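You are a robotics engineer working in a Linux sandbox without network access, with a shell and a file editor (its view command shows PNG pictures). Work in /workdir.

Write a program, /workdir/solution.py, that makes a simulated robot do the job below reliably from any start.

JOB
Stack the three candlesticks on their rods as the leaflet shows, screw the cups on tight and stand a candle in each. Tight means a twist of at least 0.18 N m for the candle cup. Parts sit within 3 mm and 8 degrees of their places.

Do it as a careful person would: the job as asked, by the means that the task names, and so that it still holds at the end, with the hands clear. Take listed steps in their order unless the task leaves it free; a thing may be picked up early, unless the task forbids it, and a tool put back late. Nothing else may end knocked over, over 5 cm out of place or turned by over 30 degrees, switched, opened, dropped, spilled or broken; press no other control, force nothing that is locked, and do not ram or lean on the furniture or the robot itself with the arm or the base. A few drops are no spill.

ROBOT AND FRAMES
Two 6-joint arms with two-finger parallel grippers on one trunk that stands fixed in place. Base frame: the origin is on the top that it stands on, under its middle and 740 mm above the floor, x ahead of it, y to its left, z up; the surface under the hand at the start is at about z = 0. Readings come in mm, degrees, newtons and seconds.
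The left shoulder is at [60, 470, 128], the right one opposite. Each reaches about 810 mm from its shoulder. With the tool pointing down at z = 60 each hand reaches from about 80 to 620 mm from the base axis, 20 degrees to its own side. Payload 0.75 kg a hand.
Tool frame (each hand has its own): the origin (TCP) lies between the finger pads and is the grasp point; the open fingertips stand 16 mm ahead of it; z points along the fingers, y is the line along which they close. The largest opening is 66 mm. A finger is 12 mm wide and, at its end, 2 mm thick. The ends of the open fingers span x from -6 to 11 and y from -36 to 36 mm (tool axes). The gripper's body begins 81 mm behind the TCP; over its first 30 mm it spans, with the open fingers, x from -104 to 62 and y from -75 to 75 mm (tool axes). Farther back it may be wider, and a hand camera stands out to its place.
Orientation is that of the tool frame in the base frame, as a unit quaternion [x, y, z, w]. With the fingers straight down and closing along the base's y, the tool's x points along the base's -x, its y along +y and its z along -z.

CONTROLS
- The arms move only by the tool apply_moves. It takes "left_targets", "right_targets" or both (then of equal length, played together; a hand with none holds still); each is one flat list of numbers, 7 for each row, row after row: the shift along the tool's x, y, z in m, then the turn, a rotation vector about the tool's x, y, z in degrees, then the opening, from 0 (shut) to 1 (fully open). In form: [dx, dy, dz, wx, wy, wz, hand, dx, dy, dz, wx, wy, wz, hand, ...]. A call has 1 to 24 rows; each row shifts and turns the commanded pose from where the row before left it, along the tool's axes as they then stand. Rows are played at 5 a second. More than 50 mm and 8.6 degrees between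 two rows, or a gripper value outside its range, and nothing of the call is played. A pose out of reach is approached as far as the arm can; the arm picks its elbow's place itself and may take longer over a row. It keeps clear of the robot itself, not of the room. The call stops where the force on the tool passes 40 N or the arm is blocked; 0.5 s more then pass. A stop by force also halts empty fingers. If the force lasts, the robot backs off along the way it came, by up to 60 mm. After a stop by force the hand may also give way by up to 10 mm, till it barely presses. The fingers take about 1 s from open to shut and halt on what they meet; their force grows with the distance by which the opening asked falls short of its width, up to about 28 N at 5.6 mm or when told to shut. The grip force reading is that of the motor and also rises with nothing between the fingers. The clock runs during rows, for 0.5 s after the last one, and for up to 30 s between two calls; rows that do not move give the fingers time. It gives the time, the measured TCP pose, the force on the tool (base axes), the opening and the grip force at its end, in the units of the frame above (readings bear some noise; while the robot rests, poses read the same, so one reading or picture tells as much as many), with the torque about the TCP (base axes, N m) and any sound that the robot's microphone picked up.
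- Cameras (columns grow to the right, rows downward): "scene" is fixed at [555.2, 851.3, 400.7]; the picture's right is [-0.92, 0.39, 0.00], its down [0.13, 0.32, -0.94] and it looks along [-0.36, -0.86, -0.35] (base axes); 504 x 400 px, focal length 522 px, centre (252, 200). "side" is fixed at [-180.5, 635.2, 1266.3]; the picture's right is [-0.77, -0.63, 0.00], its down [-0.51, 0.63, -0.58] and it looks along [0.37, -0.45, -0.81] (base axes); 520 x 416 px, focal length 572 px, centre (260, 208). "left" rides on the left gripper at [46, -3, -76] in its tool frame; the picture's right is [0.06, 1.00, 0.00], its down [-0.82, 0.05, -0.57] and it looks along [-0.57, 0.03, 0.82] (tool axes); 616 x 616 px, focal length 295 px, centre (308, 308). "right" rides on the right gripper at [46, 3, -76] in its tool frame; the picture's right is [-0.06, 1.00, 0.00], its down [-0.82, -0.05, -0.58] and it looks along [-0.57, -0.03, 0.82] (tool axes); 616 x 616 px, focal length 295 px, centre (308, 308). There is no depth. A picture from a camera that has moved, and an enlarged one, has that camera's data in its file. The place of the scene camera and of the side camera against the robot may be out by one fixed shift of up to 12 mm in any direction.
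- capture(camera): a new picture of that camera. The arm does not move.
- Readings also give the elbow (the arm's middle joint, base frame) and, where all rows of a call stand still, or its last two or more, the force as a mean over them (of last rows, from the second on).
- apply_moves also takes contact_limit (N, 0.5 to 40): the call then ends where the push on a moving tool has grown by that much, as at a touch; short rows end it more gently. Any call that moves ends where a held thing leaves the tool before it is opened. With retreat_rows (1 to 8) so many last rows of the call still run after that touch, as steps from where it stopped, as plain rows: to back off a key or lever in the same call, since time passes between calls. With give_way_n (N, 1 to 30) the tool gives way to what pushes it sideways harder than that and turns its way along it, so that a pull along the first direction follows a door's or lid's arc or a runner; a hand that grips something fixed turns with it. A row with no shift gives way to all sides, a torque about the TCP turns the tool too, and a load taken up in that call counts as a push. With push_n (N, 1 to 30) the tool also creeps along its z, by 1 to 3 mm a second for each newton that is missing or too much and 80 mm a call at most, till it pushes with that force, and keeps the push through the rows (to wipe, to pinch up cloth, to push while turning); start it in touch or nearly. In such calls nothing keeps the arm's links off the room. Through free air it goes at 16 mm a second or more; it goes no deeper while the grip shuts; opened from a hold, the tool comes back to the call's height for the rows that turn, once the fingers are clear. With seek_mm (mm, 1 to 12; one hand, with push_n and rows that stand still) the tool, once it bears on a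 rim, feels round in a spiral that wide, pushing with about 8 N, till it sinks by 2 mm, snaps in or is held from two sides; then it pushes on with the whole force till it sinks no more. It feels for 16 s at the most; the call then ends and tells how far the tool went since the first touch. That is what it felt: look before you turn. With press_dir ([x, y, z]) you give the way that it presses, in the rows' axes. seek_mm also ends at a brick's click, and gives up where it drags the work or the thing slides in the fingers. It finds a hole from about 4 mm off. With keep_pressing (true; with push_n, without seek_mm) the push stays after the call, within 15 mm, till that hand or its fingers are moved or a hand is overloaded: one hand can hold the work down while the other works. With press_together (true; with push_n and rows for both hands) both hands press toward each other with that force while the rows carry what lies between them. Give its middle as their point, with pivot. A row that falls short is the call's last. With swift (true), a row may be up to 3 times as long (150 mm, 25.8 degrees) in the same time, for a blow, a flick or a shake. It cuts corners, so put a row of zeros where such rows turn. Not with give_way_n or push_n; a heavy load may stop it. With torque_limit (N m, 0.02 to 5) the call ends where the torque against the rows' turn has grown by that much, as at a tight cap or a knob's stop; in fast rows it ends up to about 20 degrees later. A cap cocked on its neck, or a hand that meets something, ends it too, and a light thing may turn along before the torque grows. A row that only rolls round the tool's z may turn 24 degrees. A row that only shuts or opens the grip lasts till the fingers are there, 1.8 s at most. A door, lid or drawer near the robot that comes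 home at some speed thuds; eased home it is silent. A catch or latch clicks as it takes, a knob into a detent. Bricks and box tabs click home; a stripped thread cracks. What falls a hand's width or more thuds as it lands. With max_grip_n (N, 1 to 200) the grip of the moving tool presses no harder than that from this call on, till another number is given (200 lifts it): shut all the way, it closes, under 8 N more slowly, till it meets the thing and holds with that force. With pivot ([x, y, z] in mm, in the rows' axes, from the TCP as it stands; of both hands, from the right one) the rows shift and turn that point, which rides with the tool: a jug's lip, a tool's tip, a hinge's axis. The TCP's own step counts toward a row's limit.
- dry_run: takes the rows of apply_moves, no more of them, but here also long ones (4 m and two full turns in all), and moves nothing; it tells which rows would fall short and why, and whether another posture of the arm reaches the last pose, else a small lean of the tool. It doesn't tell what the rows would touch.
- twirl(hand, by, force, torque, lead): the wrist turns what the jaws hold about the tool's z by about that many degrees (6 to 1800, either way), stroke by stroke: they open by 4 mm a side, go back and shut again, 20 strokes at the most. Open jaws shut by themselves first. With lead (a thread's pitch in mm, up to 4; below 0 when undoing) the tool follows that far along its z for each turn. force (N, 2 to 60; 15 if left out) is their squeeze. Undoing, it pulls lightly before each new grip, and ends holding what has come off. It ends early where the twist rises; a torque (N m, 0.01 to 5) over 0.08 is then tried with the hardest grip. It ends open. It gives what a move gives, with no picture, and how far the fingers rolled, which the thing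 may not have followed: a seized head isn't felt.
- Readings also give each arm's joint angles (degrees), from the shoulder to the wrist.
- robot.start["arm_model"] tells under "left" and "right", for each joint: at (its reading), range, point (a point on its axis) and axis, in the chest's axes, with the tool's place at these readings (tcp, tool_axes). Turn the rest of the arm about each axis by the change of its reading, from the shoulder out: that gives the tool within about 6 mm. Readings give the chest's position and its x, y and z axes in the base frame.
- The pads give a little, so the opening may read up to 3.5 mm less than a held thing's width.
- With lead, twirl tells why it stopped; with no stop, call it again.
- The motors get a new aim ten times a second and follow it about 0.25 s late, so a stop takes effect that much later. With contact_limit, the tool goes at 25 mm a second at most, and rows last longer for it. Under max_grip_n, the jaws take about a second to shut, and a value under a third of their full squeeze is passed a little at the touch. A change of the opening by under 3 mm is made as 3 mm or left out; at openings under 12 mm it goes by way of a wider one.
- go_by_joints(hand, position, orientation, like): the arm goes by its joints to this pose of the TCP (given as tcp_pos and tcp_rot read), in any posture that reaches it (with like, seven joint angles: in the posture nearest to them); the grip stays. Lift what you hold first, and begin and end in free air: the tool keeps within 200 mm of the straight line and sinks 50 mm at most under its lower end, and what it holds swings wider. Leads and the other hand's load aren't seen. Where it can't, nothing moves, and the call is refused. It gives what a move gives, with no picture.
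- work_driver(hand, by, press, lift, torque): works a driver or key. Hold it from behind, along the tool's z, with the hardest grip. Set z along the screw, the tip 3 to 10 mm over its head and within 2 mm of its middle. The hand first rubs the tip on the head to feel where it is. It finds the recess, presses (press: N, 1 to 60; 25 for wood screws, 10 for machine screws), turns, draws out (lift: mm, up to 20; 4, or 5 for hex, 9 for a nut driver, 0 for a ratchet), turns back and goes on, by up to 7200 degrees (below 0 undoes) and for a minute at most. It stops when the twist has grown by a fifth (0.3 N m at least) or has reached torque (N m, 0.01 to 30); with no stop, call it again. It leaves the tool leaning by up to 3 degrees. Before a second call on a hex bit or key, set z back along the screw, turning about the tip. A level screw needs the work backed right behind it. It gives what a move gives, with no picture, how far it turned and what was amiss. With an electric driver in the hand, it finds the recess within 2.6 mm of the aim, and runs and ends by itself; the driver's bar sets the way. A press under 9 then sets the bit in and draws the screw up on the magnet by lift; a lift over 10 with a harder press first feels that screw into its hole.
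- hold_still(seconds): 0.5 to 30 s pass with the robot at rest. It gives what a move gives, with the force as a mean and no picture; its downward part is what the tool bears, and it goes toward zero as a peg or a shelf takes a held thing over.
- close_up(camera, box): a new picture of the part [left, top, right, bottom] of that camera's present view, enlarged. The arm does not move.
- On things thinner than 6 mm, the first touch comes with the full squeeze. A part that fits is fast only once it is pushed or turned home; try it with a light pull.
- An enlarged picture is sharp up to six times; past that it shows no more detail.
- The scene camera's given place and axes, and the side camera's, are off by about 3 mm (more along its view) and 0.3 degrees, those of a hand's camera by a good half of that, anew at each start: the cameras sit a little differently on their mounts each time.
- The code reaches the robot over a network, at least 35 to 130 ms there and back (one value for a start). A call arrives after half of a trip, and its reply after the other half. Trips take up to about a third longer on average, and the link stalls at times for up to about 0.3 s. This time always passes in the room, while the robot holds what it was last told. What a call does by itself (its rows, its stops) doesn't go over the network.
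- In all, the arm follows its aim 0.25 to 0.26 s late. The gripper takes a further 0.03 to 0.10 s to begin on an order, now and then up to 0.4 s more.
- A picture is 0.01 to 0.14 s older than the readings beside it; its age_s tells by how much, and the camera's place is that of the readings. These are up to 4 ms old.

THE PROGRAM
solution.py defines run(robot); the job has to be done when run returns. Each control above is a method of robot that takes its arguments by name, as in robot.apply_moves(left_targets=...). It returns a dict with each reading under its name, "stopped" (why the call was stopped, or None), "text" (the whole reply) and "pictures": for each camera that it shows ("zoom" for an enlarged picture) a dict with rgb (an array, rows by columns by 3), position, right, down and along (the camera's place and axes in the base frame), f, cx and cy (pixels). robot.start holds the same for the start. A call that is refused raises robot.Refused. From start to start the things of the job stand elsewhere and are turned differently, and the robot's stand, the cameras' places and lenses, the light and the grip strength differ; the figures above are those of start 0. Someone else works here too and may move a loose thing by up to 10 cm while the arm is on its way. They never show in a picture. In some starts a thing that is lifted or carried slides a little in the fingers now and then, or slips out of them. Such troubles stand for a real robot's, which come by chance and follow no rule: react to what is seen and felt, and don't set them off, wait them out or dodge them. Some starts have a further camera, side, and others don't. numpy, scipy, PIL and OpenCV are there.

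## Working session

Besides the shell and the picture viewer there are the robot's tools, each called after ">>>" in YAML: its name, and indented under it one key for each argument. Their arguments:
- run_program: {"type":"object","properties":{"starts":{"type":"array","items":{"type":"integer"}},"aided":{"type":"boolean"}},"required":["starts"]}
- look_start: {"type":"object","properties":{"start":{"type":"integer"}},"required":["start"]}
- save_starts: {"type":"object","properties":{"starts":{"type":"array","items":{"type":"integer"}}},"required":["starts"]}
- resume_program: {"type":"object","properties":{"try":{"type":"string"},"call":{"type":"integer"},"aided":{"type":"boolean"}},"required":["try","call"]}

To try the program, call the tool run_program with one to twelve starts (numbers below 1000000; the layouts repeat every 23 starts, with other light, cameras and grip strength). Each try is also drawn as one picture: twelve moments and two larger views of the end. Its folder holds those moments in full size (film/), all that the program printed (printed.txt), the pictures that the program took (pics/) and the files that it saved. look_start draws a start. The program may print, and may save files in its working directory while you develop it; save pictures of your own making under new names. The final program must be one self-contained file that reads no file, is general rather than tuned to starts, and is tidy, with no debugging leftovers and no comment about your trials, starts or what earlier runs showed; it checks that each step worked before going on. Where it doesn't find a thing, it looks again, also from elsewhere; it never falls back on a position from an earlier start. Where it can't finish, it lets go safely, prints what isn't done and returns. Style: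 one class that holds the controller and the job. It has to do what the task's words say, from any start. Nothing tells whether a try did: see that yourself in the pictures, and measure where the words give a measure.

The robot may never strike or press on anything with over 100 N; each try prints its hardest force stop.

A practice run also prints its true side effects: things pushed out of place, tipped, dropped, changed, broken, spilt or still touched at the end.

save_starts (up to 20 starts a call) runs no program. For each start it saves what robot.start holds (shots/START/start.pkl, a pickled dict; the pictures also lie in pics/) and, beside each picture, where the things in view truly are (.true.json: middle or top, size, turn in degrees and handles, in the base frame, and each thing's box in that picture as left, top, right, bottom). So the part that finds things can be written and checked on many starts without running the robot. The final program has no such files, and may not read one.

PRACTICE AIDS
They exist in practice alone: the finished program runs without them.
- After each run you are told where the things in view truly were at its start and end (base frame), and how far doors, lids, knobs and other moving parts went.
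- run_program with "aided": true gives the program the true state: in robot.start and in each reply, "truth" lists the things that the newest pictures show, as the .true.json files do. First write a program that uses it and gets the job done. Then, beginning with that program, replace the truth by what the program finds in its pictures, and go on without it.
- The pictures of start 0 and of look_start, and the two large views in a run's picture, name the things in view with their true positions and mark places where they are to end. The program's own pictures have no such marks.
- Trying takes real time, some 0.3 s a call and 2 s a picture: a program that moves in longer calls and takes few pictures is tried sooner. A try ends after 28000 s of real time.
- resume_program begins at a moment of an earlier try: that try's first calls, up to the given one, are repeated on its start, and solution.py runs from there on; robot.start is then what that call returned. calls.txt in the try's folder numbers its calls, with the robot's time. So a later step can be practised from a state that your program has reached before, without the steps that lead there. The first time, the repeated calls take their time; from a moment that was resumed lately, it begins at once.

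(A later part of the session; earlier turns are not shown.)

```bash
cd /workdir; cat src/10_head.py src/20_model.py src/25_motion.py
```

```text
"""Builds the candlestick set with two arms and their hand cameras.

The arms survey the table and calibrate themselves on the parts they see. Each part is then
measured from close by, picked up, measured in the fingers, put on its rod and looked at again.
Lengths are in mm; angles are in radians inside the arm model and in degrees elsewhere.
"""
from contextlib import suppress
from functools import lru_cache, partial
from itertools import chain, product
from types import SimpleNamespace as Record

import cv2
import numpy as np
from numpy.lib.stride_tricks import sliding_window_view
from scipy.ndimage import gaussian_filter1d
from scipy.optimize import linear_sum_assignment
from scipy.spatial.distance import pdist, squareform
from scipy.spatial.transform import Rotation

UP = np.array([0.0, 0.0, 1.0])

# The arms.
SIDE = {"left": 1, "right": -1}
SHOULDER = {hand: np.array([60.0, 470.0 * side, 128.0]) for hand, side in SIDE.items()}
UPPER_ARM, FOREARM, TOOL, BEND = 305.85, 300.0, 199.7, np.radians(11.22)
WAIST = {"left": (-75, 63), "right": (-63, 75)}
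LOW = {hand: np.radians([low, -95, 27, -150, 12, -166]) for hand, (low, _) in WAIST.items()}
HIGH = {hand: np.radians([high, 66, 170, 150, 122, 166]) for hand, (_, high) in WAIST.items()}
FULL_GAP, FINGER_TIP, PAD_X, PALM = 66.0, 16.0, 2.0, 81.0
FINGER_CORNER = np.array([8.7, 0.0, 14.5])

# The hand as balls (x, y, z, radius) in tool axes; a finger's y counts from its pad.
FINGER = np.array([(-2.7, 1.5, 14, 1.5), (7.2, 1.5, 14, 1.5), (-4, 4, 0, 4), (8, 4, 0, 4),
                   (-10, 7, -20, 7), (12, 7, -20, 7), (-18, 11, -42, 11), (0, 11, -42, 11),
                   (18, 11, -42, 11), (-15, 12, -65, 12), (15, 12, -65, 12)])
BODY = np.array([(x, y, -95, 14) for x in (-12, 12) for y in (-62, -38, -13, 13, 38, 62)]
                + [(x, y, -101, 14) for x in (-45, -73, -102) for y in (-10, 10)]
                + [(x, y, z, 11) for x, z in ((55, -74), (63, -88)) for y in (-14, 14)]
                + [(-92, 0, -125, 24), (-50, 0, -125, 24), (42, 0, -108, 22), (0, 0, -130, 42),
                   (0, 0, -165, 42), (0, 0, -200, 44)])

# Places to look from, as x, y, z, heading and lean of the left hand; the right one mirrors them.
PARKING = (260, 470, 290, 0, 0)
LOOKOUTS = [(180, 270, 300, 0, 0), (290, 250, 300, 0, 8), (400, 230, 300, 0, 14),
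            (400, 400, 280, 10, 10), (260, 420, 260, -10, 0), (300, 300, 270, -90, 5),
            (300, 120, 270, -70, 15), (250, 100, 270, -10, 0), (380, 120, 270, -30, 10),
            (360, 200, 260, 100, 5), (330, 220, 270, -150, 0), (330, 470, 260, 60, 0)]

# The set. The leaflet's steps name a kind of part and the rods that get one (1 is the middle).
STEPS = [("foot", (0, 1, 2)), ("spool", (1,)), ("large bead", (0, 1, 2)), ("disc", (0, 1, 2)),
         ("small bead", (1,)), ("plate", (0, 1, 2)), ("cup", (0, 1, 2)), ("candle", (0, 1, 2))]
COUNT = {kind: len(rods) for kind, rods in STEPS}
MAT_TOP, PLANK_TOP, RACK_TOP, LEAFLET_TOP = 9.0, 41.0, 41.0, 270.0
MAT_SIZE, PLANK_SIZE, RACK_SIZE, LEAFLET_WIDTH = (900, 350), (300, 90), (175, 40), 420
LEAFLET_SLOPE = np.tan(np.radians(30))
ROD_SPACING, ROD_TIPS = 100.0, (130.0, 185.0, 130.0)
CUP_DEPTH, THREAD_LEAD_IN = 16.0, 6.0
# Twists in N m: the one that shows that a cup has met its plate, and those to tighten it with.
SNUG, TIGHT = 0.08, (0.26, 0.26, 0.23, 0.2, 0.18)


def bored(outside):
    """The section (radius, height about the middle) of a turned part with a chamfered bore."""
    top = outside[-1][1]
    return np.array([(4.5, 1), (5.5, 0), *outside, (5.5, top), (4.5, top - 1)]) - [0, top / 2]


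def arc(radius, flat, rise, base, start):
    """A rounded flank that ends in a flat of the given radius."""
    angles = np.linspace(start, 1, 7 - 6 * start) * np.arccos(flat / radius)
    return list(zip(radius * np.cos(angles), base + rise * np.sin(angles) / np.sin(angles[-1])))


SECTION = {
    "foot": bored([(27, 0), (27, 8.4), (25, 10.5), *arc(22, 12, 13.5, 10.5, 0)]),
    "spool": bored([(19, 0), (20, 1), (20, 8), (11, 8), (11, 26), (20, 26), (20, 33), (19, 34)]),
    "large bead": bored(arc(19, 10.15, 16, 16, -1)),
    "disc": bored([(20, 0), (22, 2), (22, 10), (20, 12)]),
    "small bead": bored(arc(14, 9.3, 10.5, 10.5, -1)),
    "plate": bored([(26, 0), (27, 1), (27, 9), (26, 10)]),
    "cup": np.array([(0, -16.5), (16.1, -16.5), (16.1, 14.4), (17, 14.4), (17, 16.5), (12.4, 16.5),
                     (11.4, 15.5), (11.4, 0.5), (0, 0.5)]),
    "candle": np.array([(0, -40), (11, -40), (11, 29.6), (3, 40), (0, 40)]),
    "rod": np.array([(0, -30), (4.02, -30), (4.02, -14), (4, -14), (4, -2.7), (2.94, 0), (0, 0)]),
    "ball": np.array([(18.5 * np.sin(t), -18.5 * np.cos(t)) for t in np.linspace(0, np.pi, 17)]),
}
RADIUS = {kind: section[:, 0].max() for kind, section in SECTION.items()}
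HALF = {kind: section[:, 1].max() for kind, section in SECTION.items()}
REVERSIBLE = ("spool", "large bead", "disc", "small bead", "plate")

# Where the pads touch a part: along its axis from its middle, and along the fingers from the TCP.
GRIP = {"foot": (-6.8, 13.5), "spool": (12, 9), "large bead": (0, 6), "disc": (0.5, 12.5),
        "small bead": (0, 9), "plate": (0.5, 13.5), "cup": (7, 6), "candle": (16, 8),
        "rod": (-55, 8)}
# The angles between the fingers and a part's axis with which it may be held.
TILTS = (0, 10, 20, 30, 40, 50, 60, 90, -15, -40, -50, -90)
HOVER = 50.0

# Colours against the mat: range of brightness, then middle and spread of warmth and of redness.
COLOUR = {
    "foot": (-0.2, 1.0, -0.31, 0.07, -0.01, 0.03),
    "spool": (-0.9, 0.8, -0.38, 0.16, -0.165, 0.06),
    "large bead": (-0.6, 0.8, 0.05, 0.15, -0.035, 0.04),
    "disc": (-1.6, -0.15, -0.42, 0.10, 0.01, 0.06),
    "small bead": (-1.5, 0.2, 0.42, 0.25, 0.36, 0.14),
    "plate": (-0.4, 1.0, -0.42, 0.07, 0.0, 0.03),
    "cup": (-2.4, -0.3, -0.38, 0.13, 0.01, 0.08),
    "candle": (-0.3, 1.0, -0.22, 0.09, -0.03, 0.03),
}

# The plan view of the table: its corner, the size of a cell and the number of cells.
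PLAN_CORNER, PLAN_CELL, PLAN_SHAPE = np.array([20.0, -720.0]), 2.5, (576, 296)
MARGIN = 80


def unit(v):
    v = np.asarray(v, float)
    return v / np.maximum(np.linalg.norm(v, axis=-1, keepdims=True), 1e-9)


def cross(a, b):
    return a[..., [1, 2, 0]] * b[..., [2, 0, 1]] - a[..., [2, 0, 1]] * b[..., [1, 2, 0]]


def turn(axis, angle):
    """Rotation matrices about axis 0, 1 or 2 for an array of angles in radians."""
    angle = np.asarray(angle, float)
    i, j = (axis + 1) % 3, (axis + 2) % 3
    out = np.zeros(angle.shape + (3, 3))
    out[..., axis, axis] = 1
    out[..., i, i] = out[..., j, j] = np.cos(angle)
    out[..., j, i] = np.sin(angle)
    out[..., i, j] = -out[..., j, i]
    return out


def frame(axis, toward=(1, 0.01, 0.02)):
    """Axes with z along `axis` and x as near to `toward` as may be."""
    z = unit(axis)
    y = unit(cross(z, np.asarray(toward, float) + 1e-6))
    return np.array([cross(y, z), y, z]).T


def angle_between(a, b):
    return np.degrees(np.arccos(np.clip(unit(a) @ unit(b), -1, 1)))


def swing(a, b):
    """The least rotation that takes direction a to direction b."""
    return Rotation.from_rotvec(unit(cross(a, b)) * np.radians(angle_between(a, b))).as_matrix()


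def cone(axis, width, step):
    """Directions about `step` degrees apart, up to `width` degrees from the axis."""
    count = int(4 * np.pi / np.radians(step) ** 2)
    z = 1 - (2 * np.arange(count) + 1) / count
    z = z[z > np.cos(np.radians(width))]
    around, r = np.arange(len(z)) * 2.39996, np.sqrt(1 - z * z)
    return np.vstack([unit(axis), np.c_[r * np.cos(around), r * np.sin(around), z] @ frame(axis).T])


def ring(count, span=360):
    """Level directions, evenly spaced."""
    return turn(2, np.radians(np.arange(count) * span / count))[:, :, 0]


def facing_down(heading, lean=0.0):
    """The tool pointing down, its camera behind it and its fingers leaning ahead."""
    return turn(2, np.radians(heading)) @ turn(1, np.pi - np.radians(lean))


def prism(centre, top, radius=0.0, size=(0, 0), yaw=0.0, slope=0.0):
    """An obstacle that stands on the table: a rounded box, which may lean along its second side."""
    return np.array([centre[0], centre[1], top, radius, size[0] / 2, size[1] / 2, yaw, slope])


def distances(points, prisms):
    """From each of the points to each of the prisms; below zero inside."""
    x, y, top, radius, half_length, half_width, yaw, slope = np.float32(prisms).reshape(-1, 8).T
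    px, py, pz = np.moveaxis(np.float32(points)[..., None], -2, 0)
    u = abs((px - x) * np.cos(yaw) + (py - y) * np.sin(yaw)) - half_length
    v = abs((py - y) * np.cos(yaw) - (px - x) * np.sin(yaw) - slope * pz) - half_width

    def corner(a, b):
        return np.hypot(np.maximum(a, 0), np.maximum(b, 0)) + np.minimum(np.maximum(a, b), 0)

    return corner(corner(u, v) - radius, pz - top)


def within(section, r, z):
    """Which of the points (r, z) lie inside the section."""
    a, b = section, np.roll(section, -1, 0)
    z = z[..., None]
    slope = (b[:, 0] - a[:, 0]) / np.where(b[:, 1] == a[:, 1], 1, b[:, 1] - a[:, 1])
    crossed = ((a[:, 1] > z) != (b[:, 1] > z)) & (a[:, 0] + (z - a[:, 1]) * slope > r[..., None])
    return crossed.sum(-1) % 2 == 1


@lru_cache(None)
def contour(kind, polar, distance):
    """A turned part's visible creases and silhouette in its own axes: points, tangents and
    the length of picture line that they stand for, summed up."""
    section = SECTION[kind]
    eye = distance * np.array([max(np.sin(np.radians(polar)), 1e-5), 0, np.cos(np.radians(polar))])
    edge = np.roll(section, -1, 0) - section
    along = unit(edge)
    normal = along[:, ::-1] * [1, -1]
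    gap, rows = 0.5 if kind == "rod" else 1.0, []
    for i, (r, z) in enumerate(section):
        if r < 0.3:
            continue
        count = int(r * 2 * np.pi / gap)
        around = (np.arange(count) + 0.5) * 2 * np.pi / count
        before, after = (n[0] * (eye[0] * np.cos(around) - r) + n[1] * (eye[2] - z) > 0
                         for n in (normal[i - 1], normal[i]))
        shown = before | after if along[i - 1] @ along[i] < 0.93 else before != after
        rows += [(r, z, angle, 0, 0, 1) for angle in around[shown]]
        if normal[i, 0] < 0.05:
            continue
        count = max(1, round(np.linalg.norm(edge[i]) / gap))
        r, z = (section[i] + edge[i] * (np.arange(count)[:, None] + 0.5) / count).T
        cosine = (r - normal[i, 1] * (eye[2] - z) / normal[i, 0]) / eye[0]
        rows += [(r[k], z[k], side * np.arccos(cosine[k]), *along[i], 0)
                 for side in (1, -1) for k in np.nonzero(abs(cosine) < 0.95)[0]]
    r, z, angle, outward, upward, round_ = np.array(rows).T
    c, s = np.cos(angle), np.sin(angle)
    points = np.c_[r * c, r * s, z]
    tangents = np.c_[outward * c - round_ * s, outward * s + round_ * c, upward]
    rays = unit(eye - points)
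    sight = points[:, None] + rays[:, None] * np.geomspace(1, 64, 24)[:, None]
    hidden = within(section, np.hypot(sight[..., 0], sight[..., 1]), sight[..., 2]).sum(1) > 1
    shown = ~hidden & ((z > -29.9) | (kind != "rod"))
    apart = squareform(pdist(rays[shown] * distance, "sqeuclidean")) / gap**2
    return points[shown], tangents[shown], np.cumsum(1.4 / np.exp(-apart / 0.6).sum(1))


class CandlestickBuilder:
    """The controller of both arms and the job that they do."""

    def __init__(self, robot):
        self.robot = robot
        self.state = robot.start
        self.random = np.random.default_rng(0)
        self.arms = {hand: self.new_arm(hand) for hand in SIDE}
        self.parts, self.rods, self.groups = [], [], []
        self.rods_known, self.lost = False, []
        self.mat = self.plank = prism((350, 0), 0.0)
        self.fixtures = [prism((350, 0), max(ROD_TIPS), size=(600, 1200))]
        columns, rows = np.meshgrid(np.arange(PLAN_SHAPE[1]), np.arange(PLAN_SHAPE[0]))
        self.cells = np.dstack([columns, rows]) * PLAN_CELL + PLAN_CORNER

    def new_arm(self, hand):
        picture = self.state["pictures"][hand]
        position, rotation = self.read_pose(hand)
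        axes = np.array([picture["right"], picture["down"], picture["along"]])
        left, _, right = np.linalg.svd(axes @ rotation)
        return Record(
            eye=(picture["position"] - position) @ rotation, gaze=left @ right,
            eye_shift=np.zeros(3), errors=np.zeros((4, 6)), mat_colour=np.zeros(3),
            fingers=np.zeros(picture["rgb"].shape[:2], bool), lens=picture,
            aim=None, command=None, trim=np.zeros(3), heading=np.ones(6), farthest=np.zeros(6),
            gap=FULL_GAP, load=None, parked=False)

    # ---- The arm model -------------------------------------------------------------------

    @staticmethod
    def links(hand, q):
        """Elbow, wrist, TCP and tool axes of a flawless arm at joint angles q."""
        waist = turn(2, q[..., 0])
        elbow = SHOULDER[hand] + (waist @ turn(1, q[..., 1] + BEND))[..., 2] * UPPER_ARM
        forearm = waist @ turn(1, q[..., 1] + q[..., 2] - np.pi / 2)
        wrist = elbow + forearm[..., 0] * FOREARM
        tool = forearm @ turn(0, q[..., 3]) @ turn(1, q[..., 4]) @ turn(0, q[..., 5])
        tool = tool @ turn(1, np.pi / 2)
        return elbow, wrist, wrist + tool[..., 2] * TOOL, tool

    @staticmethod
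    def angles(hand, position, rotation):
        """Joint angles of a flawless arm; out of reach, its elbow comes out straight."""
        x, y, z = np.moveaxis(position - rotation[..., 2] * TOOL - SHOULDER[hand], -1, 0)
        span = np.sqrt(x * x + y * y + z * z)
        inner = np.clip((UPPER_ARM**2 + span**2 - FOREARM**2) / (2 * UPPER_ARM * span), -1, 1)
        knee = np.clip((UPPER_ARM**2 + FOREARM**2 - span**2) / (2 * UPPER_ARM * FOREARM), -1, 1)
        waist = np.arctan2(y, x)
        shoulder = np.arctan2(np.hypot(x, y), z) - np.arccos(inner) - BEND
        elbow = BEND + np.pi - np.arccos(knee)
        forearm = turn(2, waist) @ turn(1, shoulder + elbow - np.pi / 2)
        m = np.swapaxes(forearm, -1, -2) @ rotation @ turn(1, -np.pi / 2)
        return np.stack([waist, shoulder, elbow, np.arctan2(m[..., 1, 0], -m[..., 2, 0]),
                         np.arccos(np.clip(m[..., 0, 0], -1, 1)),
                         np.arctan2(m[..., 0, 1], m[..., 0, 2])], -1)

    def pose(self, hand, q, errors=None):
        """Where the tool truly is when the joints read q."""
        errors = self.arms[hand].errors if errors is None else errors
        true = q + errors[0] + errors[1] * np.sin(q) + errors[2] * np.cos(q)
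        position, rotation = self.links(hand, true)[2:]
        base = Rotation.from_rotvec(errors[3, :3]).as_matrix()
        position = (position - SHOULDER[hand]) @ base.T + SHOULDER[hand] + errors[3, 3:]
        return position, base @ rotation

    def solve(self, hand, position, rotation):
        """The joint readings that put the tool at a true pose, and whether they can be had."""
        errors = self.arms[hand].errors
        base = Rotation.from_rotvec(errors[3, :3]).as_matrix()
        position = (position - SHOULDER[hand] - errors[3, 3:]) @ base + SHOULDER[hand]
        q = true = self.angles(hand, position, base.T @ rotation)
        for _ in range(3):
            q = true - errors[0] - errors[1] * np.sin(q) - errors[2] * np.cos(q)
        usable = ((q > LOW[hand]) & (q < HIGH[hand])).all(-1) & (true[..., 2] > LOW[hand][2] - 0.04)
        return q, usable

    def read_pose(self, hand):
        return (np.array(self.state[hand + "_tcp_pos"]),
                Rotation.from_quat(self.state[hand + "_tcp_rot"]).as_matrix())

    def joints(self, hand):
        return self.angles(hand, *self.read_pose(hand))

    def tool(self, hand):
        return self.pose(hand, self.joints(hand))

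    def finger_gap(self, hand):
        return self.state[hand + "_finger_gap"]

    # ---- Moving the soft joints ----------------------------------------------------------

    @staticmethod
    def lag(q, heading):
        """How far the joints rest from their command, by their load and the way they moved."""
        elbow = UPPER_ARM * np.sin(q[1] + BEND)
        lean = np.sin(q[1] + q[2] + q[4])
        load = (2.46 * elbow + 1.5 * FOREARM * np.sin(q[1] + q[2]) + 77 * lean) / 100
        sag = np.array([0, 0.135 + 0.1425 * load, 0.35, 0, 0.6 * lean, 0])
        play = np.array([0.12, 0.485 + 0.0625 * load, 0.33, 0.08, 0.18, 0.2])
        return np.radians(sag - play * heading)

    def step_sizes(self, hand, path):
        """The length of each step of a joint path, as a share of the longest row."""
        position, rotation = self.links(hand, path)[2:]
        turns = Rotation.from_matrix(np.swapaxes(rotation[:-1], 1, 2) @ rotation[1:]).magnitude()
        shifts = np.linalg.norm(np.diff(position, axis=0), axis=1)
        rolls_only = abs(np.diff(path[:, :5], axis=0)).max(1) < 1e-9
        return np.maximum(shifts / 48, np.degrees(turns) / np.where(rolls_only, 23, 8.2))

    def paced(self, hand, corners, speed, ease=True):
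        """A joint path through the corners, in steps of at most `speed` rows."""
        path = np.vstack([np.linspace(a, b, 8, endpoint=False)
                          for a, b in zip(corners, corners[1:])] + [corners[-1]])
        run = np.r_[0, np.cumsum(self.step_sizes(hand, path) + 1e-9)]
        count = np.arange(1, int(run[-1] / speed) + (4 if ease else 2))
        pace = np.minimum(np.minimum(count, count[::-1] * 0.75), 3) if ease else count * 0 + 1.0
        marks = np.cumsum(pace) / pace.sum() * run[-1]
        return np.array([np.interp(marks, run, column) for column in path.T]).T

    def play(self, hand, commands, **options):
        """Sends commanded joint angles as rows; gives the reason if they were cut short."""
        arm = self.arms[hand]
        commands = np.vstack([arm.command, commands])
        counts = np.ceil(self.step_sizes(hand, commands) * 1.02 + 1e-6).astype(int)
        commands = np.vstack([arm.command] + [np.linspace(a, b, count + 1)[1:] for a, b, count
                                              in zip(commands, commands[1:], counts)])
        position, rotation = self.links(hand, commands)[2:]
        back = np.swapaxes(rotation[:-1], 1, 2)
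        rows = np.c_[np.einsum("nij,nj->ni", back, np.diff(position, axis=0)) / 1000,
                     Rotation.from_matrix(back @ rotation[1:]).as_rotvec(degrees=True),
                     np.full(len(back), arm.gap / FULL_GAP)]
        arm.parked, arm.command = False, commands[-1]
        for first in range(0, len(rows), 24):
            targets = {hand + "_targets": rows[first:first + 24].ravel().tolist()}
            self.state = self.robot.apply_moves(**targets, **options)
            if self.state["stopped"] or "out of reach" in self.state["text"]:
                self.take_stock(hand)
                return self.state["stopped"] or "out of reach"
        return None

    def take_stock(self, hand):
        """Goes on from the joint readings, after a move that the robot ended by itself."""
        arm = self.arms[hand]
        arm.aim = arm.farthest = self.joints(hand)
        arm.command, arm.trim = arm.aim - self.lag(arm.aim, 0), np.zeros(3)

    def relax(self, hand, sink=0.0):
        """Has the joints bear the arm's weight where they are, or press lightly by aiming lower."""
        arm, (position, rotation) = self.arms[hand], self.tool(hand)
        arm.aim = arm.farthest = self.solve(hand, position - UP * sink, rotation)[0]
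        arm.trim = np.zeros(3)
        self.play(hand, [arm.aim - self.lag(arm.aim, 0)])

    def twist(self, hand, angle, speed, **options):
        """Rolls the wrist alone to an angle."""
        arm = self.arms[hand]
        arm.aim = arm.farthest = np.append(arm.aim[:5], angle)
        path = self.paced(hand, [arm.command, np.append(arm.command[:5], angle)], speed)
        return self.play(hand, path, **options)

    def drive(self, hand, corners, speed=0.8, **options):
        """Takes the joints through the corners, making up for their sag and their play."""
        arm, commands = self.arms[hand], []
        for q in self.paced(hand, [arm.aim, *corners], speed):
            ahead = (q - arm.farthest) * arm.heading
            arm.heading = np.where(ahead < -0.0007, -arm.heading, arm.heading)
            arm.farthest = np.where((ahead > 0) | (ahead < -0.0007), q, arm.farthest)
            commands.append(q - self.lag(q, arm.heading))
        arm.aim = corners[-1]
        return self.play(hand, commands + commands[-1:], **options)

    def line(self, hand, position, rotation, speed=0.4, **options):
        """Moves the tool straight to a true pose, with the trim that the last moves called for."""
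        arm = self.arms[hand]
        start, facing = self.pose(hand, arm.aim)
        shift, turned = position + arm.trim - start, Rotation.from_matrix(rotation @ facing.T)
        shares = np.linspace(0, 1, int(np.linalg.norm(shift) / 10) + 2)[1:, None]
        facings = Rotation.from_rotvec(shares * turned.as_rotvec()).as_matrix() @ facing
        corners = self.solve(hand, start + shares * shift, facings)[0]
        slack = np.radians([1.5, 3, 10, 3, 3, 3])
        corners = np.clip(corners, LOW[hand] - slack, HIGH[hand] + slack)
        return self.drive(hand, list(corners), speed, **options)

    def sync(self, hand):
        """Makes the commanded pose known again, in free air."""
        arm = self.arms[hand]
        self.take_stock(hand)
        position, rotation = self.links(hand, arm.command)[2:]
        with suppress(self.robot.Refused):
            self.state = self.robot.go_by_joints(
                hand=hand, position=position.tolist(), like=self.state[hand + "_joint angles"],
                orientation=Rotation.from_matrix(rotation).as_quat().tolist())

    def set_gap(self, hand, gap, **options):
        """Opens or shuts the fingers and waits for them."""
        arm = self.arms[hand]
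        arm.gap = min(gap, FULL_GAP)
        self.play(hand, [arm.command] * 2, **options)
```

```bash
cd /workdir; cat src/30_vision.py src/40_survey.py
```

```text
    # ---- Pictures ------------------------------------------------------------------------

    def view_of(self, hand, picture):
        """A picture of a hand camera, with the joint readings at which it was taken."""
        return self.register(Record(hand=hand, q=self.joints(hand), rgb=picture["rgb"], f=picture["f"],
                                    middle=np.array([picture["cx"], picture["cy"]])))

    def capture(self, hand):
        return self.view_of(hand, self.robot.capture(camera=hand)["pictures"][hand])

    def enlarge(self, hand, centre, reach):
        """An enlarged picture of all within `reach` of a point; None if that is out of view."""
        lens = self.view_of(hand, self.arms[hand].lens)
        size = lens.rgb.shape[0]
        middle = self.project(lens, centre)
        if self.depth(lens, centre) < 40 or middle.min() < 0 or middle.max() > size:
            return None
        rim = self.project(lens, centre + reach * ring(12) @ frame(centre - lens.eye).T)
        side = int(np.clip(np.ptp(rim, axis=0).max(), size / 6 + 1, size))
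        corner = np.clip((rim.min(0) + rim.max(0) - side) / 2, 0, size - side).astype(int)
        reply = self.robot.close_up(camera=hand, box=[*corner.tolist(), *(corner + side).tolist()])
        return self.view_of(hand, reply["pictures"]["zoom"])

    def register(self, view):
        """Gives the view its camera's true place, as far as the calibration knows it."""
        arm = self.arms[view.hand]
        view.tcp, view.tool = self.pose(view.hand, view.q)
        view.eye = view.tcp + view.tool @ (arm.eye + arm.eye_shift)
        view.axes = arm.gaze @ view.tool.T
        return view

    @staticmethod
    def project(view, points):
        seen = (points - view.eye) @ view.axes.T
        return seen[..., :2] / np.maximum(seen[..., 2:], 1e-3) * view.f + view.middle

    @staticmethod
    def ray(view, pixel):
        return np.append((pixel - view.middle) / view.f, 1) @ view.axes

    @staticmethod
    def depth(view, points):
        return (points - view.eye) @ view.axes[2]

    def cut_out(self, view, centre, reach, grain):
        """The picture within `reach` of a point, with pixels no finer than `grain` mm."""
        corners = self.project(view, centre + reach * cone(UP, 180, 40))
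        size = np.array(view.rgb.shape[1::-1])
        low = np.clip(corners.min(0) - 4, 0, size - 16).astype(int)
        high = np.clip(corners.max(0) + 4, low + 16, size).astype(int)
        rgb = view.rgb[low[1]:high[1], low[0]:high[0]]
        scale = min(1.0, max(self.depth(view, centre) / view.f / grain, 0.1))
        rgb = cv2.resize(rgb, None, fx=scale, fy=scale, interpolation=cv2.INTER_AREA)
        return Record(**{**vars(view), "rgb": rgb, "f": view.f * scale,
                         "middle": (view.middle - low) * scale})

    def tint(self, view):
        """Brightness, warmth and redness of each pixel against the mat."""
        r, g, b = cv2.split(np.log(cv2.blur(view.rgb.astype(np.float32), (3, 3)) + 8))
        tint = np.dstack([(r + g + b) / 3, r - b, r - g - 0.45 * (r - b)])
        return tint - self.arms[view.hand].mat_colour.astype(np.float32)

    @staticmethod
    def likeness(tint, kind):
        dark, bright, warm, warm_spread, red, red_spread = COLOUR[kind]
        off = ((tint[..., 1] - warm) / warm_spread) ** 2 + ((tint[..., 2] - red) / red_spread) ** 2
        return np.exp(-off / 2) * ((tint[..., 0] > dark) & (tint[..., 0] < bright))

    def flatten(self, view, image, height, farthest=520):
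        """An image laid onto the plan view at some height, and the cells that it covers."""
        points = np.dstack([self.cells, np.full(PLAN_SHAPE, height)])
        pixels = (self.project(view, points) - 0.5).astype(np.float32)
        free = cv2.remap(np.uint8(~self.arms[view.hand].fingers), pixels, None, cv2.INTER_NEAREST)
        covered = (free > 0) & (np.linalg.norm(points - view.eye, axis=-1) < farthest)
        return cv2.remap(image.astype(np.float32), pixels, None, cv2.INTER_LINEAR), covered

    # ---- Fitting a part's outline to a picture -------------------------------------------

    def outline(self, view, kind, centre, axis, gap=2.0):
        """A part's outline: offsets from its centre, pixels and their normals."""
        sight = view.eye - centre
        axes = frame(axis, sight)
        distance = 1.25 ** round(np.log(np.linalg.norm(sight)) / np.log(1.25))
        points, tangents, length = contour(kind, 3 * round(angle_between(sight, axis) / 3), distance)
        taken = np.searchsorted(length, np.arange(gap / 2, length[-1], gap))
        points, tangents = points[taken] @ axes.T, tangents[taken] @ axes.T
        pixels = self.project(view, centre + points)
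        ahead = unit(self.project(view, centre + points + tangents * 0.1) - pixels)
        return points, pixels, ahead[:, ::-1] * [1, -1]

    @staticmethod
    def edges(view, blur):
        """Edge strength times the cosine and the sine of twice the edge's direction."""
        light = cv2.GaussianBlur(np.log(view.rgb.astype(np.float32) + 25), (0, 0), blur)
        gx, gy = cv2.Scharr(light, -1, 1, 0) / 32, cv2.Scharr(light, -1, 0, 1) / 32
        cosine, sine = (gx * gx - gy * gy).mean(2), (2 * gx * gy).mean(2)
        power = np.hypot(cosine, sine) + 1e-12
        around = cv2.blur(np.sqrt(power), (7, 7))
        ridge = np.maximum(np.sqrt(power) - 0.8 * around, 0)
        weight = ridge / (ridge + max(0.006, np.median(around)) + 0.5 * around) / power
        return cosine * weight, sine * weight

    def soft_edges(self, view):
        return [np.pad(cv2.GaussianBlur(m, (0, 0), 1), MARGIN) for m in self.edges(view, 0.8)]

    @staticmethod
    def doubled(normals):
        return normals[:, 0] ** 2 - normals[:, 1] ** 2, 2 * normals[:, 0] * normals[:, 1]

    def sweep(self, edges, pixels, normals, reach):
        """The best score of an outline shifted by up to `reach` pixels, and that shift."""
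        at = np.floor(pixels).astype(int) - reach + MARGIN
        inside = ((at >= 0) & (at < np.array(edges[0].shape[::-1]) - 2 * reach)).all(1)
        size = (2 * reach + 1,) * 2
        scores = sum(np.tensordot(weight[inside].astype(np.float32),
                                  sliding_window_view(m, size)[at[inside, 1], at[inside, 0]], 1)
                     for m, weight in zip(edges, self.doubled(normals)))
        row, column = np.unravel_index(scores.argmax(), size)
        return scores[row, column] / len(pixels), np.array([column, row]) - reach

    def refine(self, view, edges, kind, centre, axis, spreads, upright=False):
        """Moves and turns an outline onto the edges."""
        size, half = np.linalg.norm(SECTION[kind], axis=1).max(), 30
        for spread in spreads:
            points, pixels, normals = self.outline(view, kind, centre, axis)
            scale = spread * view.f / self.depth(view, centre)
            step = max(0.35, scale / 10)
            across = pixels[:, None] + normals[:, None] * np.arange(-half, half + 1)[:, None] * step
            across = (across - 0.5).astype(np.float32)
            profiles = sum(cv2.remap(m, across, None, cv2.INTER_LINEAR) * weight[:, None]
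                           for m, weight in zip(edges, self.doubled(normals)))
            sight = centre - view.eye
            shifts = np.array([*frame(sight).T[:2], sight / RADIUS[kind]])
            tilts = frame(axis).T[:2] / size * (not upright)
            moves = [*shifts, cross(tilts[0], points), cross(tilts[1], points)]
            slopes = np.array([((self.project(view, centre + points + m * 0.01) - pixels)
                                * normals).sum(1) for m in moves]) * 100 / step
            values, vectors = np.linalg.eigh(slopes @ slopes.T / len(points))
            whiten = (vectors / np.sqrt(values + values.max() * 0.03)).T
            rows, best = np.arange(len(points)), np.zeros(5)

            def score(trials, table):
                whole, rest = np.divmod(np.clip(trials @ slopes + half, 0, 2 * half - 1e-3), 1)
                whole = whole.astype(int)
                return (table[rows, whole] * (1 - rest) + table[rows, whole + 1] * rest).mean(-1)

            for width in np.geomspace(scale / step * 0.35, 0.15, 8):
                trials = best + self.random.normal(size=(100, 5)) @ whiten * width
                table = gaussian_filter1d(profiles, max(width * 1.2, 0.7), axis=1)
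                best = trials[np.argsort(-score(trials, table))[:10]].mean(0)
            centre = centre + best[:3] @ shifts
            axis = unit(axis + cross(best[3:] @ tilts, axis))
        quality = score(best, profiles)
        return Record(kind=kind, centre=centre, axis=axis, score=quality,
                      evidence=(quality - 0.15) * len(points))

    def locate(self, view, kind, guess, axes, reach, scales=(0.95, 1, 1.05), upright=False):
        """The pose near a guess, and about one of the axes, that fits the picture best."""
        extent = np.linalg.norm(SECTION[kind], axis=1).max() * 1.15 + reach
        coarse = self.cut_out(view, guess, extent, 0.3 if kind == "rod" else 0.7)
        edges, depth = self.soft_edges(coarse), self.depth(view, guess)
        reach = min(int(reach * coarse.f / depth) + 1, MARGIN - 10)
        trials = []
        for scale in scales:
            centre = view.eye + (guess - view.eye) * scale
            for axis in axes:
                _, pixels, normals = self.outline(coarse, kind, centre, axis, 3.5)
                score, shift = self.sweep(edges, pixels, normals, reach)
                ray = self.ray(coarse, self.project(coarse, centre) + shift)
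                trials.append((score * np.sqrt(len(pixels)), view.eye + ray * depth * scale, axis))
        trials.sort(key=lambda trial: -trial[0])
        fine = self.cut_out(view, trials[0][1], extent, 0.08 if kind == "rod" else 0.15)
        edges = self.edges(fine, 1.0 if depth / fine.f < 0.5 else 0.8)
        first = 0.6 if kind == "rod" else 1.2
        fit = max((self.refine(fine, edges, kind, *trial[1:], (first,), upright)
                   for trial in trials[:5]), key=lambda fit: fit.evidence)
        fit = self.refine(fine, edges, kind, fit.centre, fit.axis, (first * 0.7, first * 0.35), upright)
        if kind in REVERSIBLE and fit.axis[2] < 0:
            fit.axis = -fit.axis
        fit.colour = self.colour_match(coarse, kind, fit.centre, fit.axis)
        fit.view, fit.seen = view, view.axes @ (fit.centre - view.eye)
        fit.seen_axis = view.axes @ fit.axis
        return fit

    def inspect(self, hand, kind, guess, axes, reach, least=0.2, **options):
        """Takes an enlarged picture of a part and fits its pose; None if it is not there."""
        view = self.enlarge(hand, guess, np.linalg.norm(SECTION[kind], axis=1).max() + reach)
        fit = view and self.locate(view, kind, guess, axes, reach, **options)
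        return fit if fit and fit.score > least and fit.colour > 0.15 else None

    def colour_match(self, view, kind, centre, axis):
        """How well the colours within an outline suit the kind of part, from 0 to 1."""
        mask = np.zeros(view.rgb.shape[:2], np.uint8)
        pixels = self.outline(view, kind, centre, axis, 4.0)[1]
        cv2.fillConvexPoly(mask, cv2.convexHull(np.clip(pixels, -999, 1999).astype(np.int32)), 1)
        if kind not in COLOUR or not mask.any():
            return 1.0
        return float(self.likeness(self.tint(view)[mask > 0], kind).mean())

    # ---- Finding parts in a wide picture -------------------------------------------------

    def patches(self, view, likeness, radius, height):
        """Places where a patch of about that radius stands out in a likeness map."""
        plan, covered = self.flatten(view, likeness, height)
        plan = plan * covered
        inner, outer = (round(radius * k / PLAN_CELL) | 1 for k in (1.5, 3.6))
        contrast = cv2.blur(plan, (inner, inner)) - cv2.blur(plan, (outer, outer))
        contrast = cv2.GaussianBlur(contrast, (0, 0), 1.5)
        peaks = (contrast > 0.17) & (contrast == cv2.dilate(contrast, np.ones((outer, outer))))
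        return [np.append(cell, height) for cell in self.cells[peaks & covered]]

    def round_shapes(self, view, height):
        """Places where the edges show a ball of a large bead's size."""
        edges, found = self.soft_edges(view), []
        covered = self.flatten(view, view.rgb[..., 0], height)[1]
        near = cv2.dilate(np.uint8(covered), np.ones((21, 21)))[::24, ::24] > 0
        for cell in self.cells[::24, ::24][near]:
            centre = np.append(cell, height)
            depth = max(self.depth(view, centre), 60)
            outline = self.outline(view, "ball", centre, view.eye - centre, 3.0)
            score, shift = self.sweep(edges, *outline[1:], min(int(36 * view.f / depth), 60))
            ray = self.ray(view, self.project(view, centre) + shift)
            point = view.eye + ray * (height - view.eye[2]) / min(ray[2], -0.1)
            if score > 0.11 and all(np.linalg.norm(point - other) > 10 for other in found):
                found.append(point)
        return found

    @staticmethod
    def postures(kind):
        """The axes about which a loose part of this kind can rest."""
        if kind == "candle":
            return np.vstack([cone(UP, 30, 8), ring(45)])
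        axes = [cone(UP, 30, 13)]
        if kind not in REVERSIBLE:
            axes.append(-UP)
        if kind not in ("foot", "disc", "plate"):
            axes.append(ring(18) if kind == "cup" else ring(9, 180))
        return np.vstack(axes)

    def guesses(self, view, kind, tint, level):
        """Where a part may rest at about a level: a centre, the axes to try and how far to search."""
        likeness, axes = self.likeness(tint, kind), self.postures(kind)
        if kind == "candle":
            return ([(tip - UP * 34, axes[axes[:, 2] > 0.5], 22)
                     for tip in self.patches(view, likeness, 10, level + 72)]
                    + [(middle, axes[axes[:, 2] < 0.5], 32)
                       for middle in self.patches(view, likeness, 16, level + 4)])
        if kind == "large bead":
            smooth = cv2.blur(likeness, (15, 15))
            pixels = [(p, np.clip(self.project(view, p), 0, len(smooth) - 1).astype(int))
                      for p in self.round_shapes(view, level + 13)]
            return [(p, axes, 6) for p, (column, row) in pixels if smooth[row, column] > 0.35]
        places = self.patches(view, likeness, RADIUS[kind], level - 2 + HALF[kind])
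        return [(place, axes, 10) for place in places]

    def in_sight(self, view, fit):
        """The share of a part's outline that is in the picture and clear of the fingers."""
        fingers = self.arms[view.hand].fingers
        pixels = self.outline(view, fit.kind, fit.centre, fit.axis, 4.0)[1]
        inside = ((pixels > 0) & (pixels < fingers.shape[::-1])).all(1)
        column, row = pixels[inside].astype(int).T
        return (~fingers[row, column]).sum() / len(pixels)

    @staticmethod
    def distinct(fits):
        """Of the fits that lie on one line of sight, the best."""
        kept = []
        for fit in sorted(fits, key=lambda fit: -fit.evidence * fit.colour ** 0.5):
            if all(np.linalg.norm(cross(unit(fit.seen), other.seen)) > 16 for other in kept):
                kept.append(fit)
        return kept

    def spot(self, view, kinds, wanted=lambda point: True, levels=(MAT_TOP,)):
        """The parts of these kinds in the wide picture just taken, each confirmed enlarged."""
        tint, rough, sure = self.tint(view), [], []
        for kind, level in product(kinds, levels):
            for guess, axes, reach in self.guesses(view, kind, tint, level):
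                if 70 < guess[0] < 600 and abs(guess[1]) < 650 and wanted(guess):
                    fit = self.locate(view, kind, guess, axes, reach, (0.95, 1.03))
                    if (fit.score > 0.235 and fit.colour > 0.2 and self.in_sight(view, fit) > 0.8
                            and np.linalg.norm(fit.seen) < 480):
                        rough.append(fit)
        for fit in self.distinct(rough):
            close = self.enlarge(view.hand, fit.centre, HALF[fit.kind] + RADIUS[fit.kind] + 8)
            if close is None:
                continue
            rivals = [other for other in rough if other.evidence > 0.6 * fit.evidence
                      and np.linalg.norm(cross(unit(fit.seen), other.seen)) < 16]
            for rival in {other.kind: other for other in rivals + [fit]}.values():
                axes = np.vstack([rival.axis, self.postures(rival.kind)])
                sure.append(self.locate(close, rival.kind, rival.centre, axes, 8, (0.97, 1.02)))
        return self.distinct([fit for fit in sure if fit.score > 0.22 and fit.colour > 0.2])

    # ---- Calibration ---------------------------------------------------------------------

    def calibrate_camera(self, hand, views):
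        """Finds the open fingers in the pictures, and from them where the camera sits."""
        arm, view = self.arms[hand], views[0]
        stack = np.sort([np.log(v.rgb[..., 0] + 8.0) for v in views], 0)
        backlit = np.exp(stack[len(views) // 2:].mean(0)).astype(np.float32)
        rays, levels = [], []
        for side in (-1, 1):
            corner = view.tcp + view.tool @ (FINGER_CORNER + [0, side * FULL_GAP / 2, 0])
            left, top = self.project(view, corner).astype(int) - 30
            patch = cv2.resize(backlit[top:top + 60, left:left + 60], None, fx=4, fy=4,
                               interpolation=cv2.INTER_CUBIC)
            levels.append(np.percentile(patch, [8, 60]).mean())
            rows, columns = np.nonzero(patch < levels[-1])
            ahead = -rows - 0.8 * side * columns
            tip = ahead > ahead.max() - 2
            pixel = (np.array([columns[tip].mean(), rows[tip].mean()]) + 0.5) / 4 + [left, top]
            rays.append(self.ray(view, pixel) @ view.tool)
        lengths = np.linalg.lstsq(np.array([-rays[0], rays[1]]).T, [0, FULL_GAP, 0], rcond=None)[0]
        shift = FINGER_CORNER - arm.eye - lengths @ rays / 2
        if np.linalg.norm(shift) < 9:
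            arm.eye_shift = shift
        dark = np.uint8(backlit < np.mean(levels))
        dark[:200] = 0
        dark = cv2.morphologyEx(dark, cv2.MORPH_CLOSE, np.ones((61, 61)))
        arm.fingers = cv2.dilate(dark, np.ones((7, 7))) > 0
        middle = (abs(self.cells[..., 0] - 345) < 135) & (abs(self.cells[..., 1] + 40) < 340)
        flats = [self.flatten(v, self.tint(v), MAT_TOP) for v in views]
        arm.mat_colour += np.median(np.vstack([tint[seen & middle] for tint, seen in flats]), 0)

    @staticmethod
    def resting_height(kind, axis):
        """The height of a part's centre over its lowest point."""
        r, z = SECTION[kind].T
        return (r * np.hypot(axis[0], axis[1]) - z * axis[2]).max()

    def expected_height(self, thing):
        """The height at which the centre of an upright thing should be."""
        if thing.kind == "rod":
            return min(ROD_TIPS, key=lambda tip: abs(tip - thing.centre[2]))
        return HALF[thing.kind] + (self.floor(thing.centre) if self.rods else MAT_TOP)

    def update(self, sighting):
        """Brings a sighting up to date with the calibration."""
        view = self.register(sighting.view)
        sighting.centre = view.eye + sighting.seen @ view.axes
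        sighting.axis = sighting.seen_axis @ view.axes

    @staticmethod
    def weight(sighting):
        return sighting.score ** 2 * 400 / np.linalg.norm(sighting.seen)

    def group(self, sightings, radius):
        """Gathers sightings of the same part, the best supported part first."""
        def same(a, b):
            offset = a.centre - b.centre
            return a.kind == b.kind and np.linalg.norm(offset * [1, 1, 0.5]) < radius

        weights = np.array([self.weight(s) for s in sightings])
        linked = np.array([[same(a, b) for b in sightings] for a in sightings])
        left, groups = np.ones(len(sightings), bool), []
        while left.any():
            support = (linked & left) @ weights * left
            members = linked[support.argmax()] & left
            left &= ~members
            seen = [sightings[i] for i in np.nonzero(members)[0]]
            agreed = [sum(self.weight(b) for b in seen if abs(a.axis @ b.axis) > 0.99) for a in seen]
            best = seen[int(np.argmax(agreed + weights[members]))]
            axes = [s.axis * np.sign(s.axis @ best.axis) * self.weight(s)
                    for s in seen if abs(s.axis @ best.axis) > 0.99]
            groups.append(Record(
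                kind=best.kind, sightings=seen, support=support.max(), axis=unit(sum(axes)),
                centre=np.average([s.centre for s in seen], 0, weights[members])))
        return groups

    def adjust(self, groups, rounds=6):
        """Fits both arms' errors so that all sightings of each part agree."""
        sightings = [s for g in groups for s in g.sightings]
        owner = np.array([i for i, g in enumerate(groups) for _ in g.sightings])
        seen = np.array([s.seen for s in sightings])
        distance = np.linalg.norm(seen, axis=1)
        across = np.array([frame(v).T for v in seen])
        sure = np.array([min(s.score / 0.35, 1) ** 2 for s in sightings])
        size = np.array([RADIUS[s.kind] for s in sightings])
        lateral = 0.25 + distance / 700
        radial = lateral * (1 + distance / size / 4)
        scale = sure[:, None] / np.c_[lateral, lateral, radial]
        flat = np.array([g.axis[2] > 0.99 for g in groups])
        rest = np.array([self.expected_height(g) for g in groups])
        prior = np.radians([[1.0, 2, 2.5, 2.5, 2.5, 2.5], [0.6] * 6, [0.6] * 6, [0.6] * 6])
        prior[3, 3:] = 5.0
        prior = np.tile(prior.ravel(), 2)
        picks = {hand: np.array([s.view.hand == hand for s in sightings]) for hand in SIDE}
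        q = np.array([s.view.q for s in sightings])

        def residuals(x):
            centres, local = x[48:].reshape(-1, 3), np.zeros_like(seen)
            for errors, (hand, pick) in zip((x[:48] * prior).reshape(2, 4, 6), picks.items()):
                arm = self.arms[hand]
                position, rotation = self.pose(hand, q[pick], errors)
                offset = np.einsum("nij,ni->nj", rotation, centres[owner[pick]] - position)
                local[pick] = (offset - arm.eye - arm.eye_shift) @ arm.gaze.T
            misfit = np.einsum("nij,nj->ni", across, local - seen) * scale
            return np.r_[misfit.ravel(), (centres[:, 2] - rest)[flat] / 0.5, x[:48]]

        x = np.r_[np.ravel([arm.errors for arm in self.arms.values()]) / prior,
                  np.ravel([g.centre for g in groups])]
        for tolerance in np.geomspace(12, 1.5, rounds):
            now = residuals(x)
            slopes = np.array([residuals(x + step) - now for step in np.eye(len(x)) * 1e-3]).T * 1e3
            trust = 1 / (1 + (now / tolerance) ** 2)
            trust[-48:] = 1
            weighted = slopes.T * trust
            x -= np.linalg.solve(weighted @ slopes + np.eye(len(x)) * 1e-5, weighted @ now)
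        for arm, errors in zip(self.arms.values(), (x[:48] * prior).reshape(2, 4, 6)):
            arm.errors = errors
        for group, centre in zip(groups, x[48:].reshape(-1, 3)):
            group.centre = centre
        for sighting in sightings:
            self.update(sighting)

    def calibrate_arms(self, sightings):
        """Calibrates both arms on the sightings, and gives the parts that these show."""
        for radius in (40, 20, 10):
            groups = [g for g in self.group(sightings, radius) if len(g.sightings) > 1]
            self.adjust(groups)
            for sighting in sightings:
                self.update(sighting)
        return self.group(sightings, 12)
```

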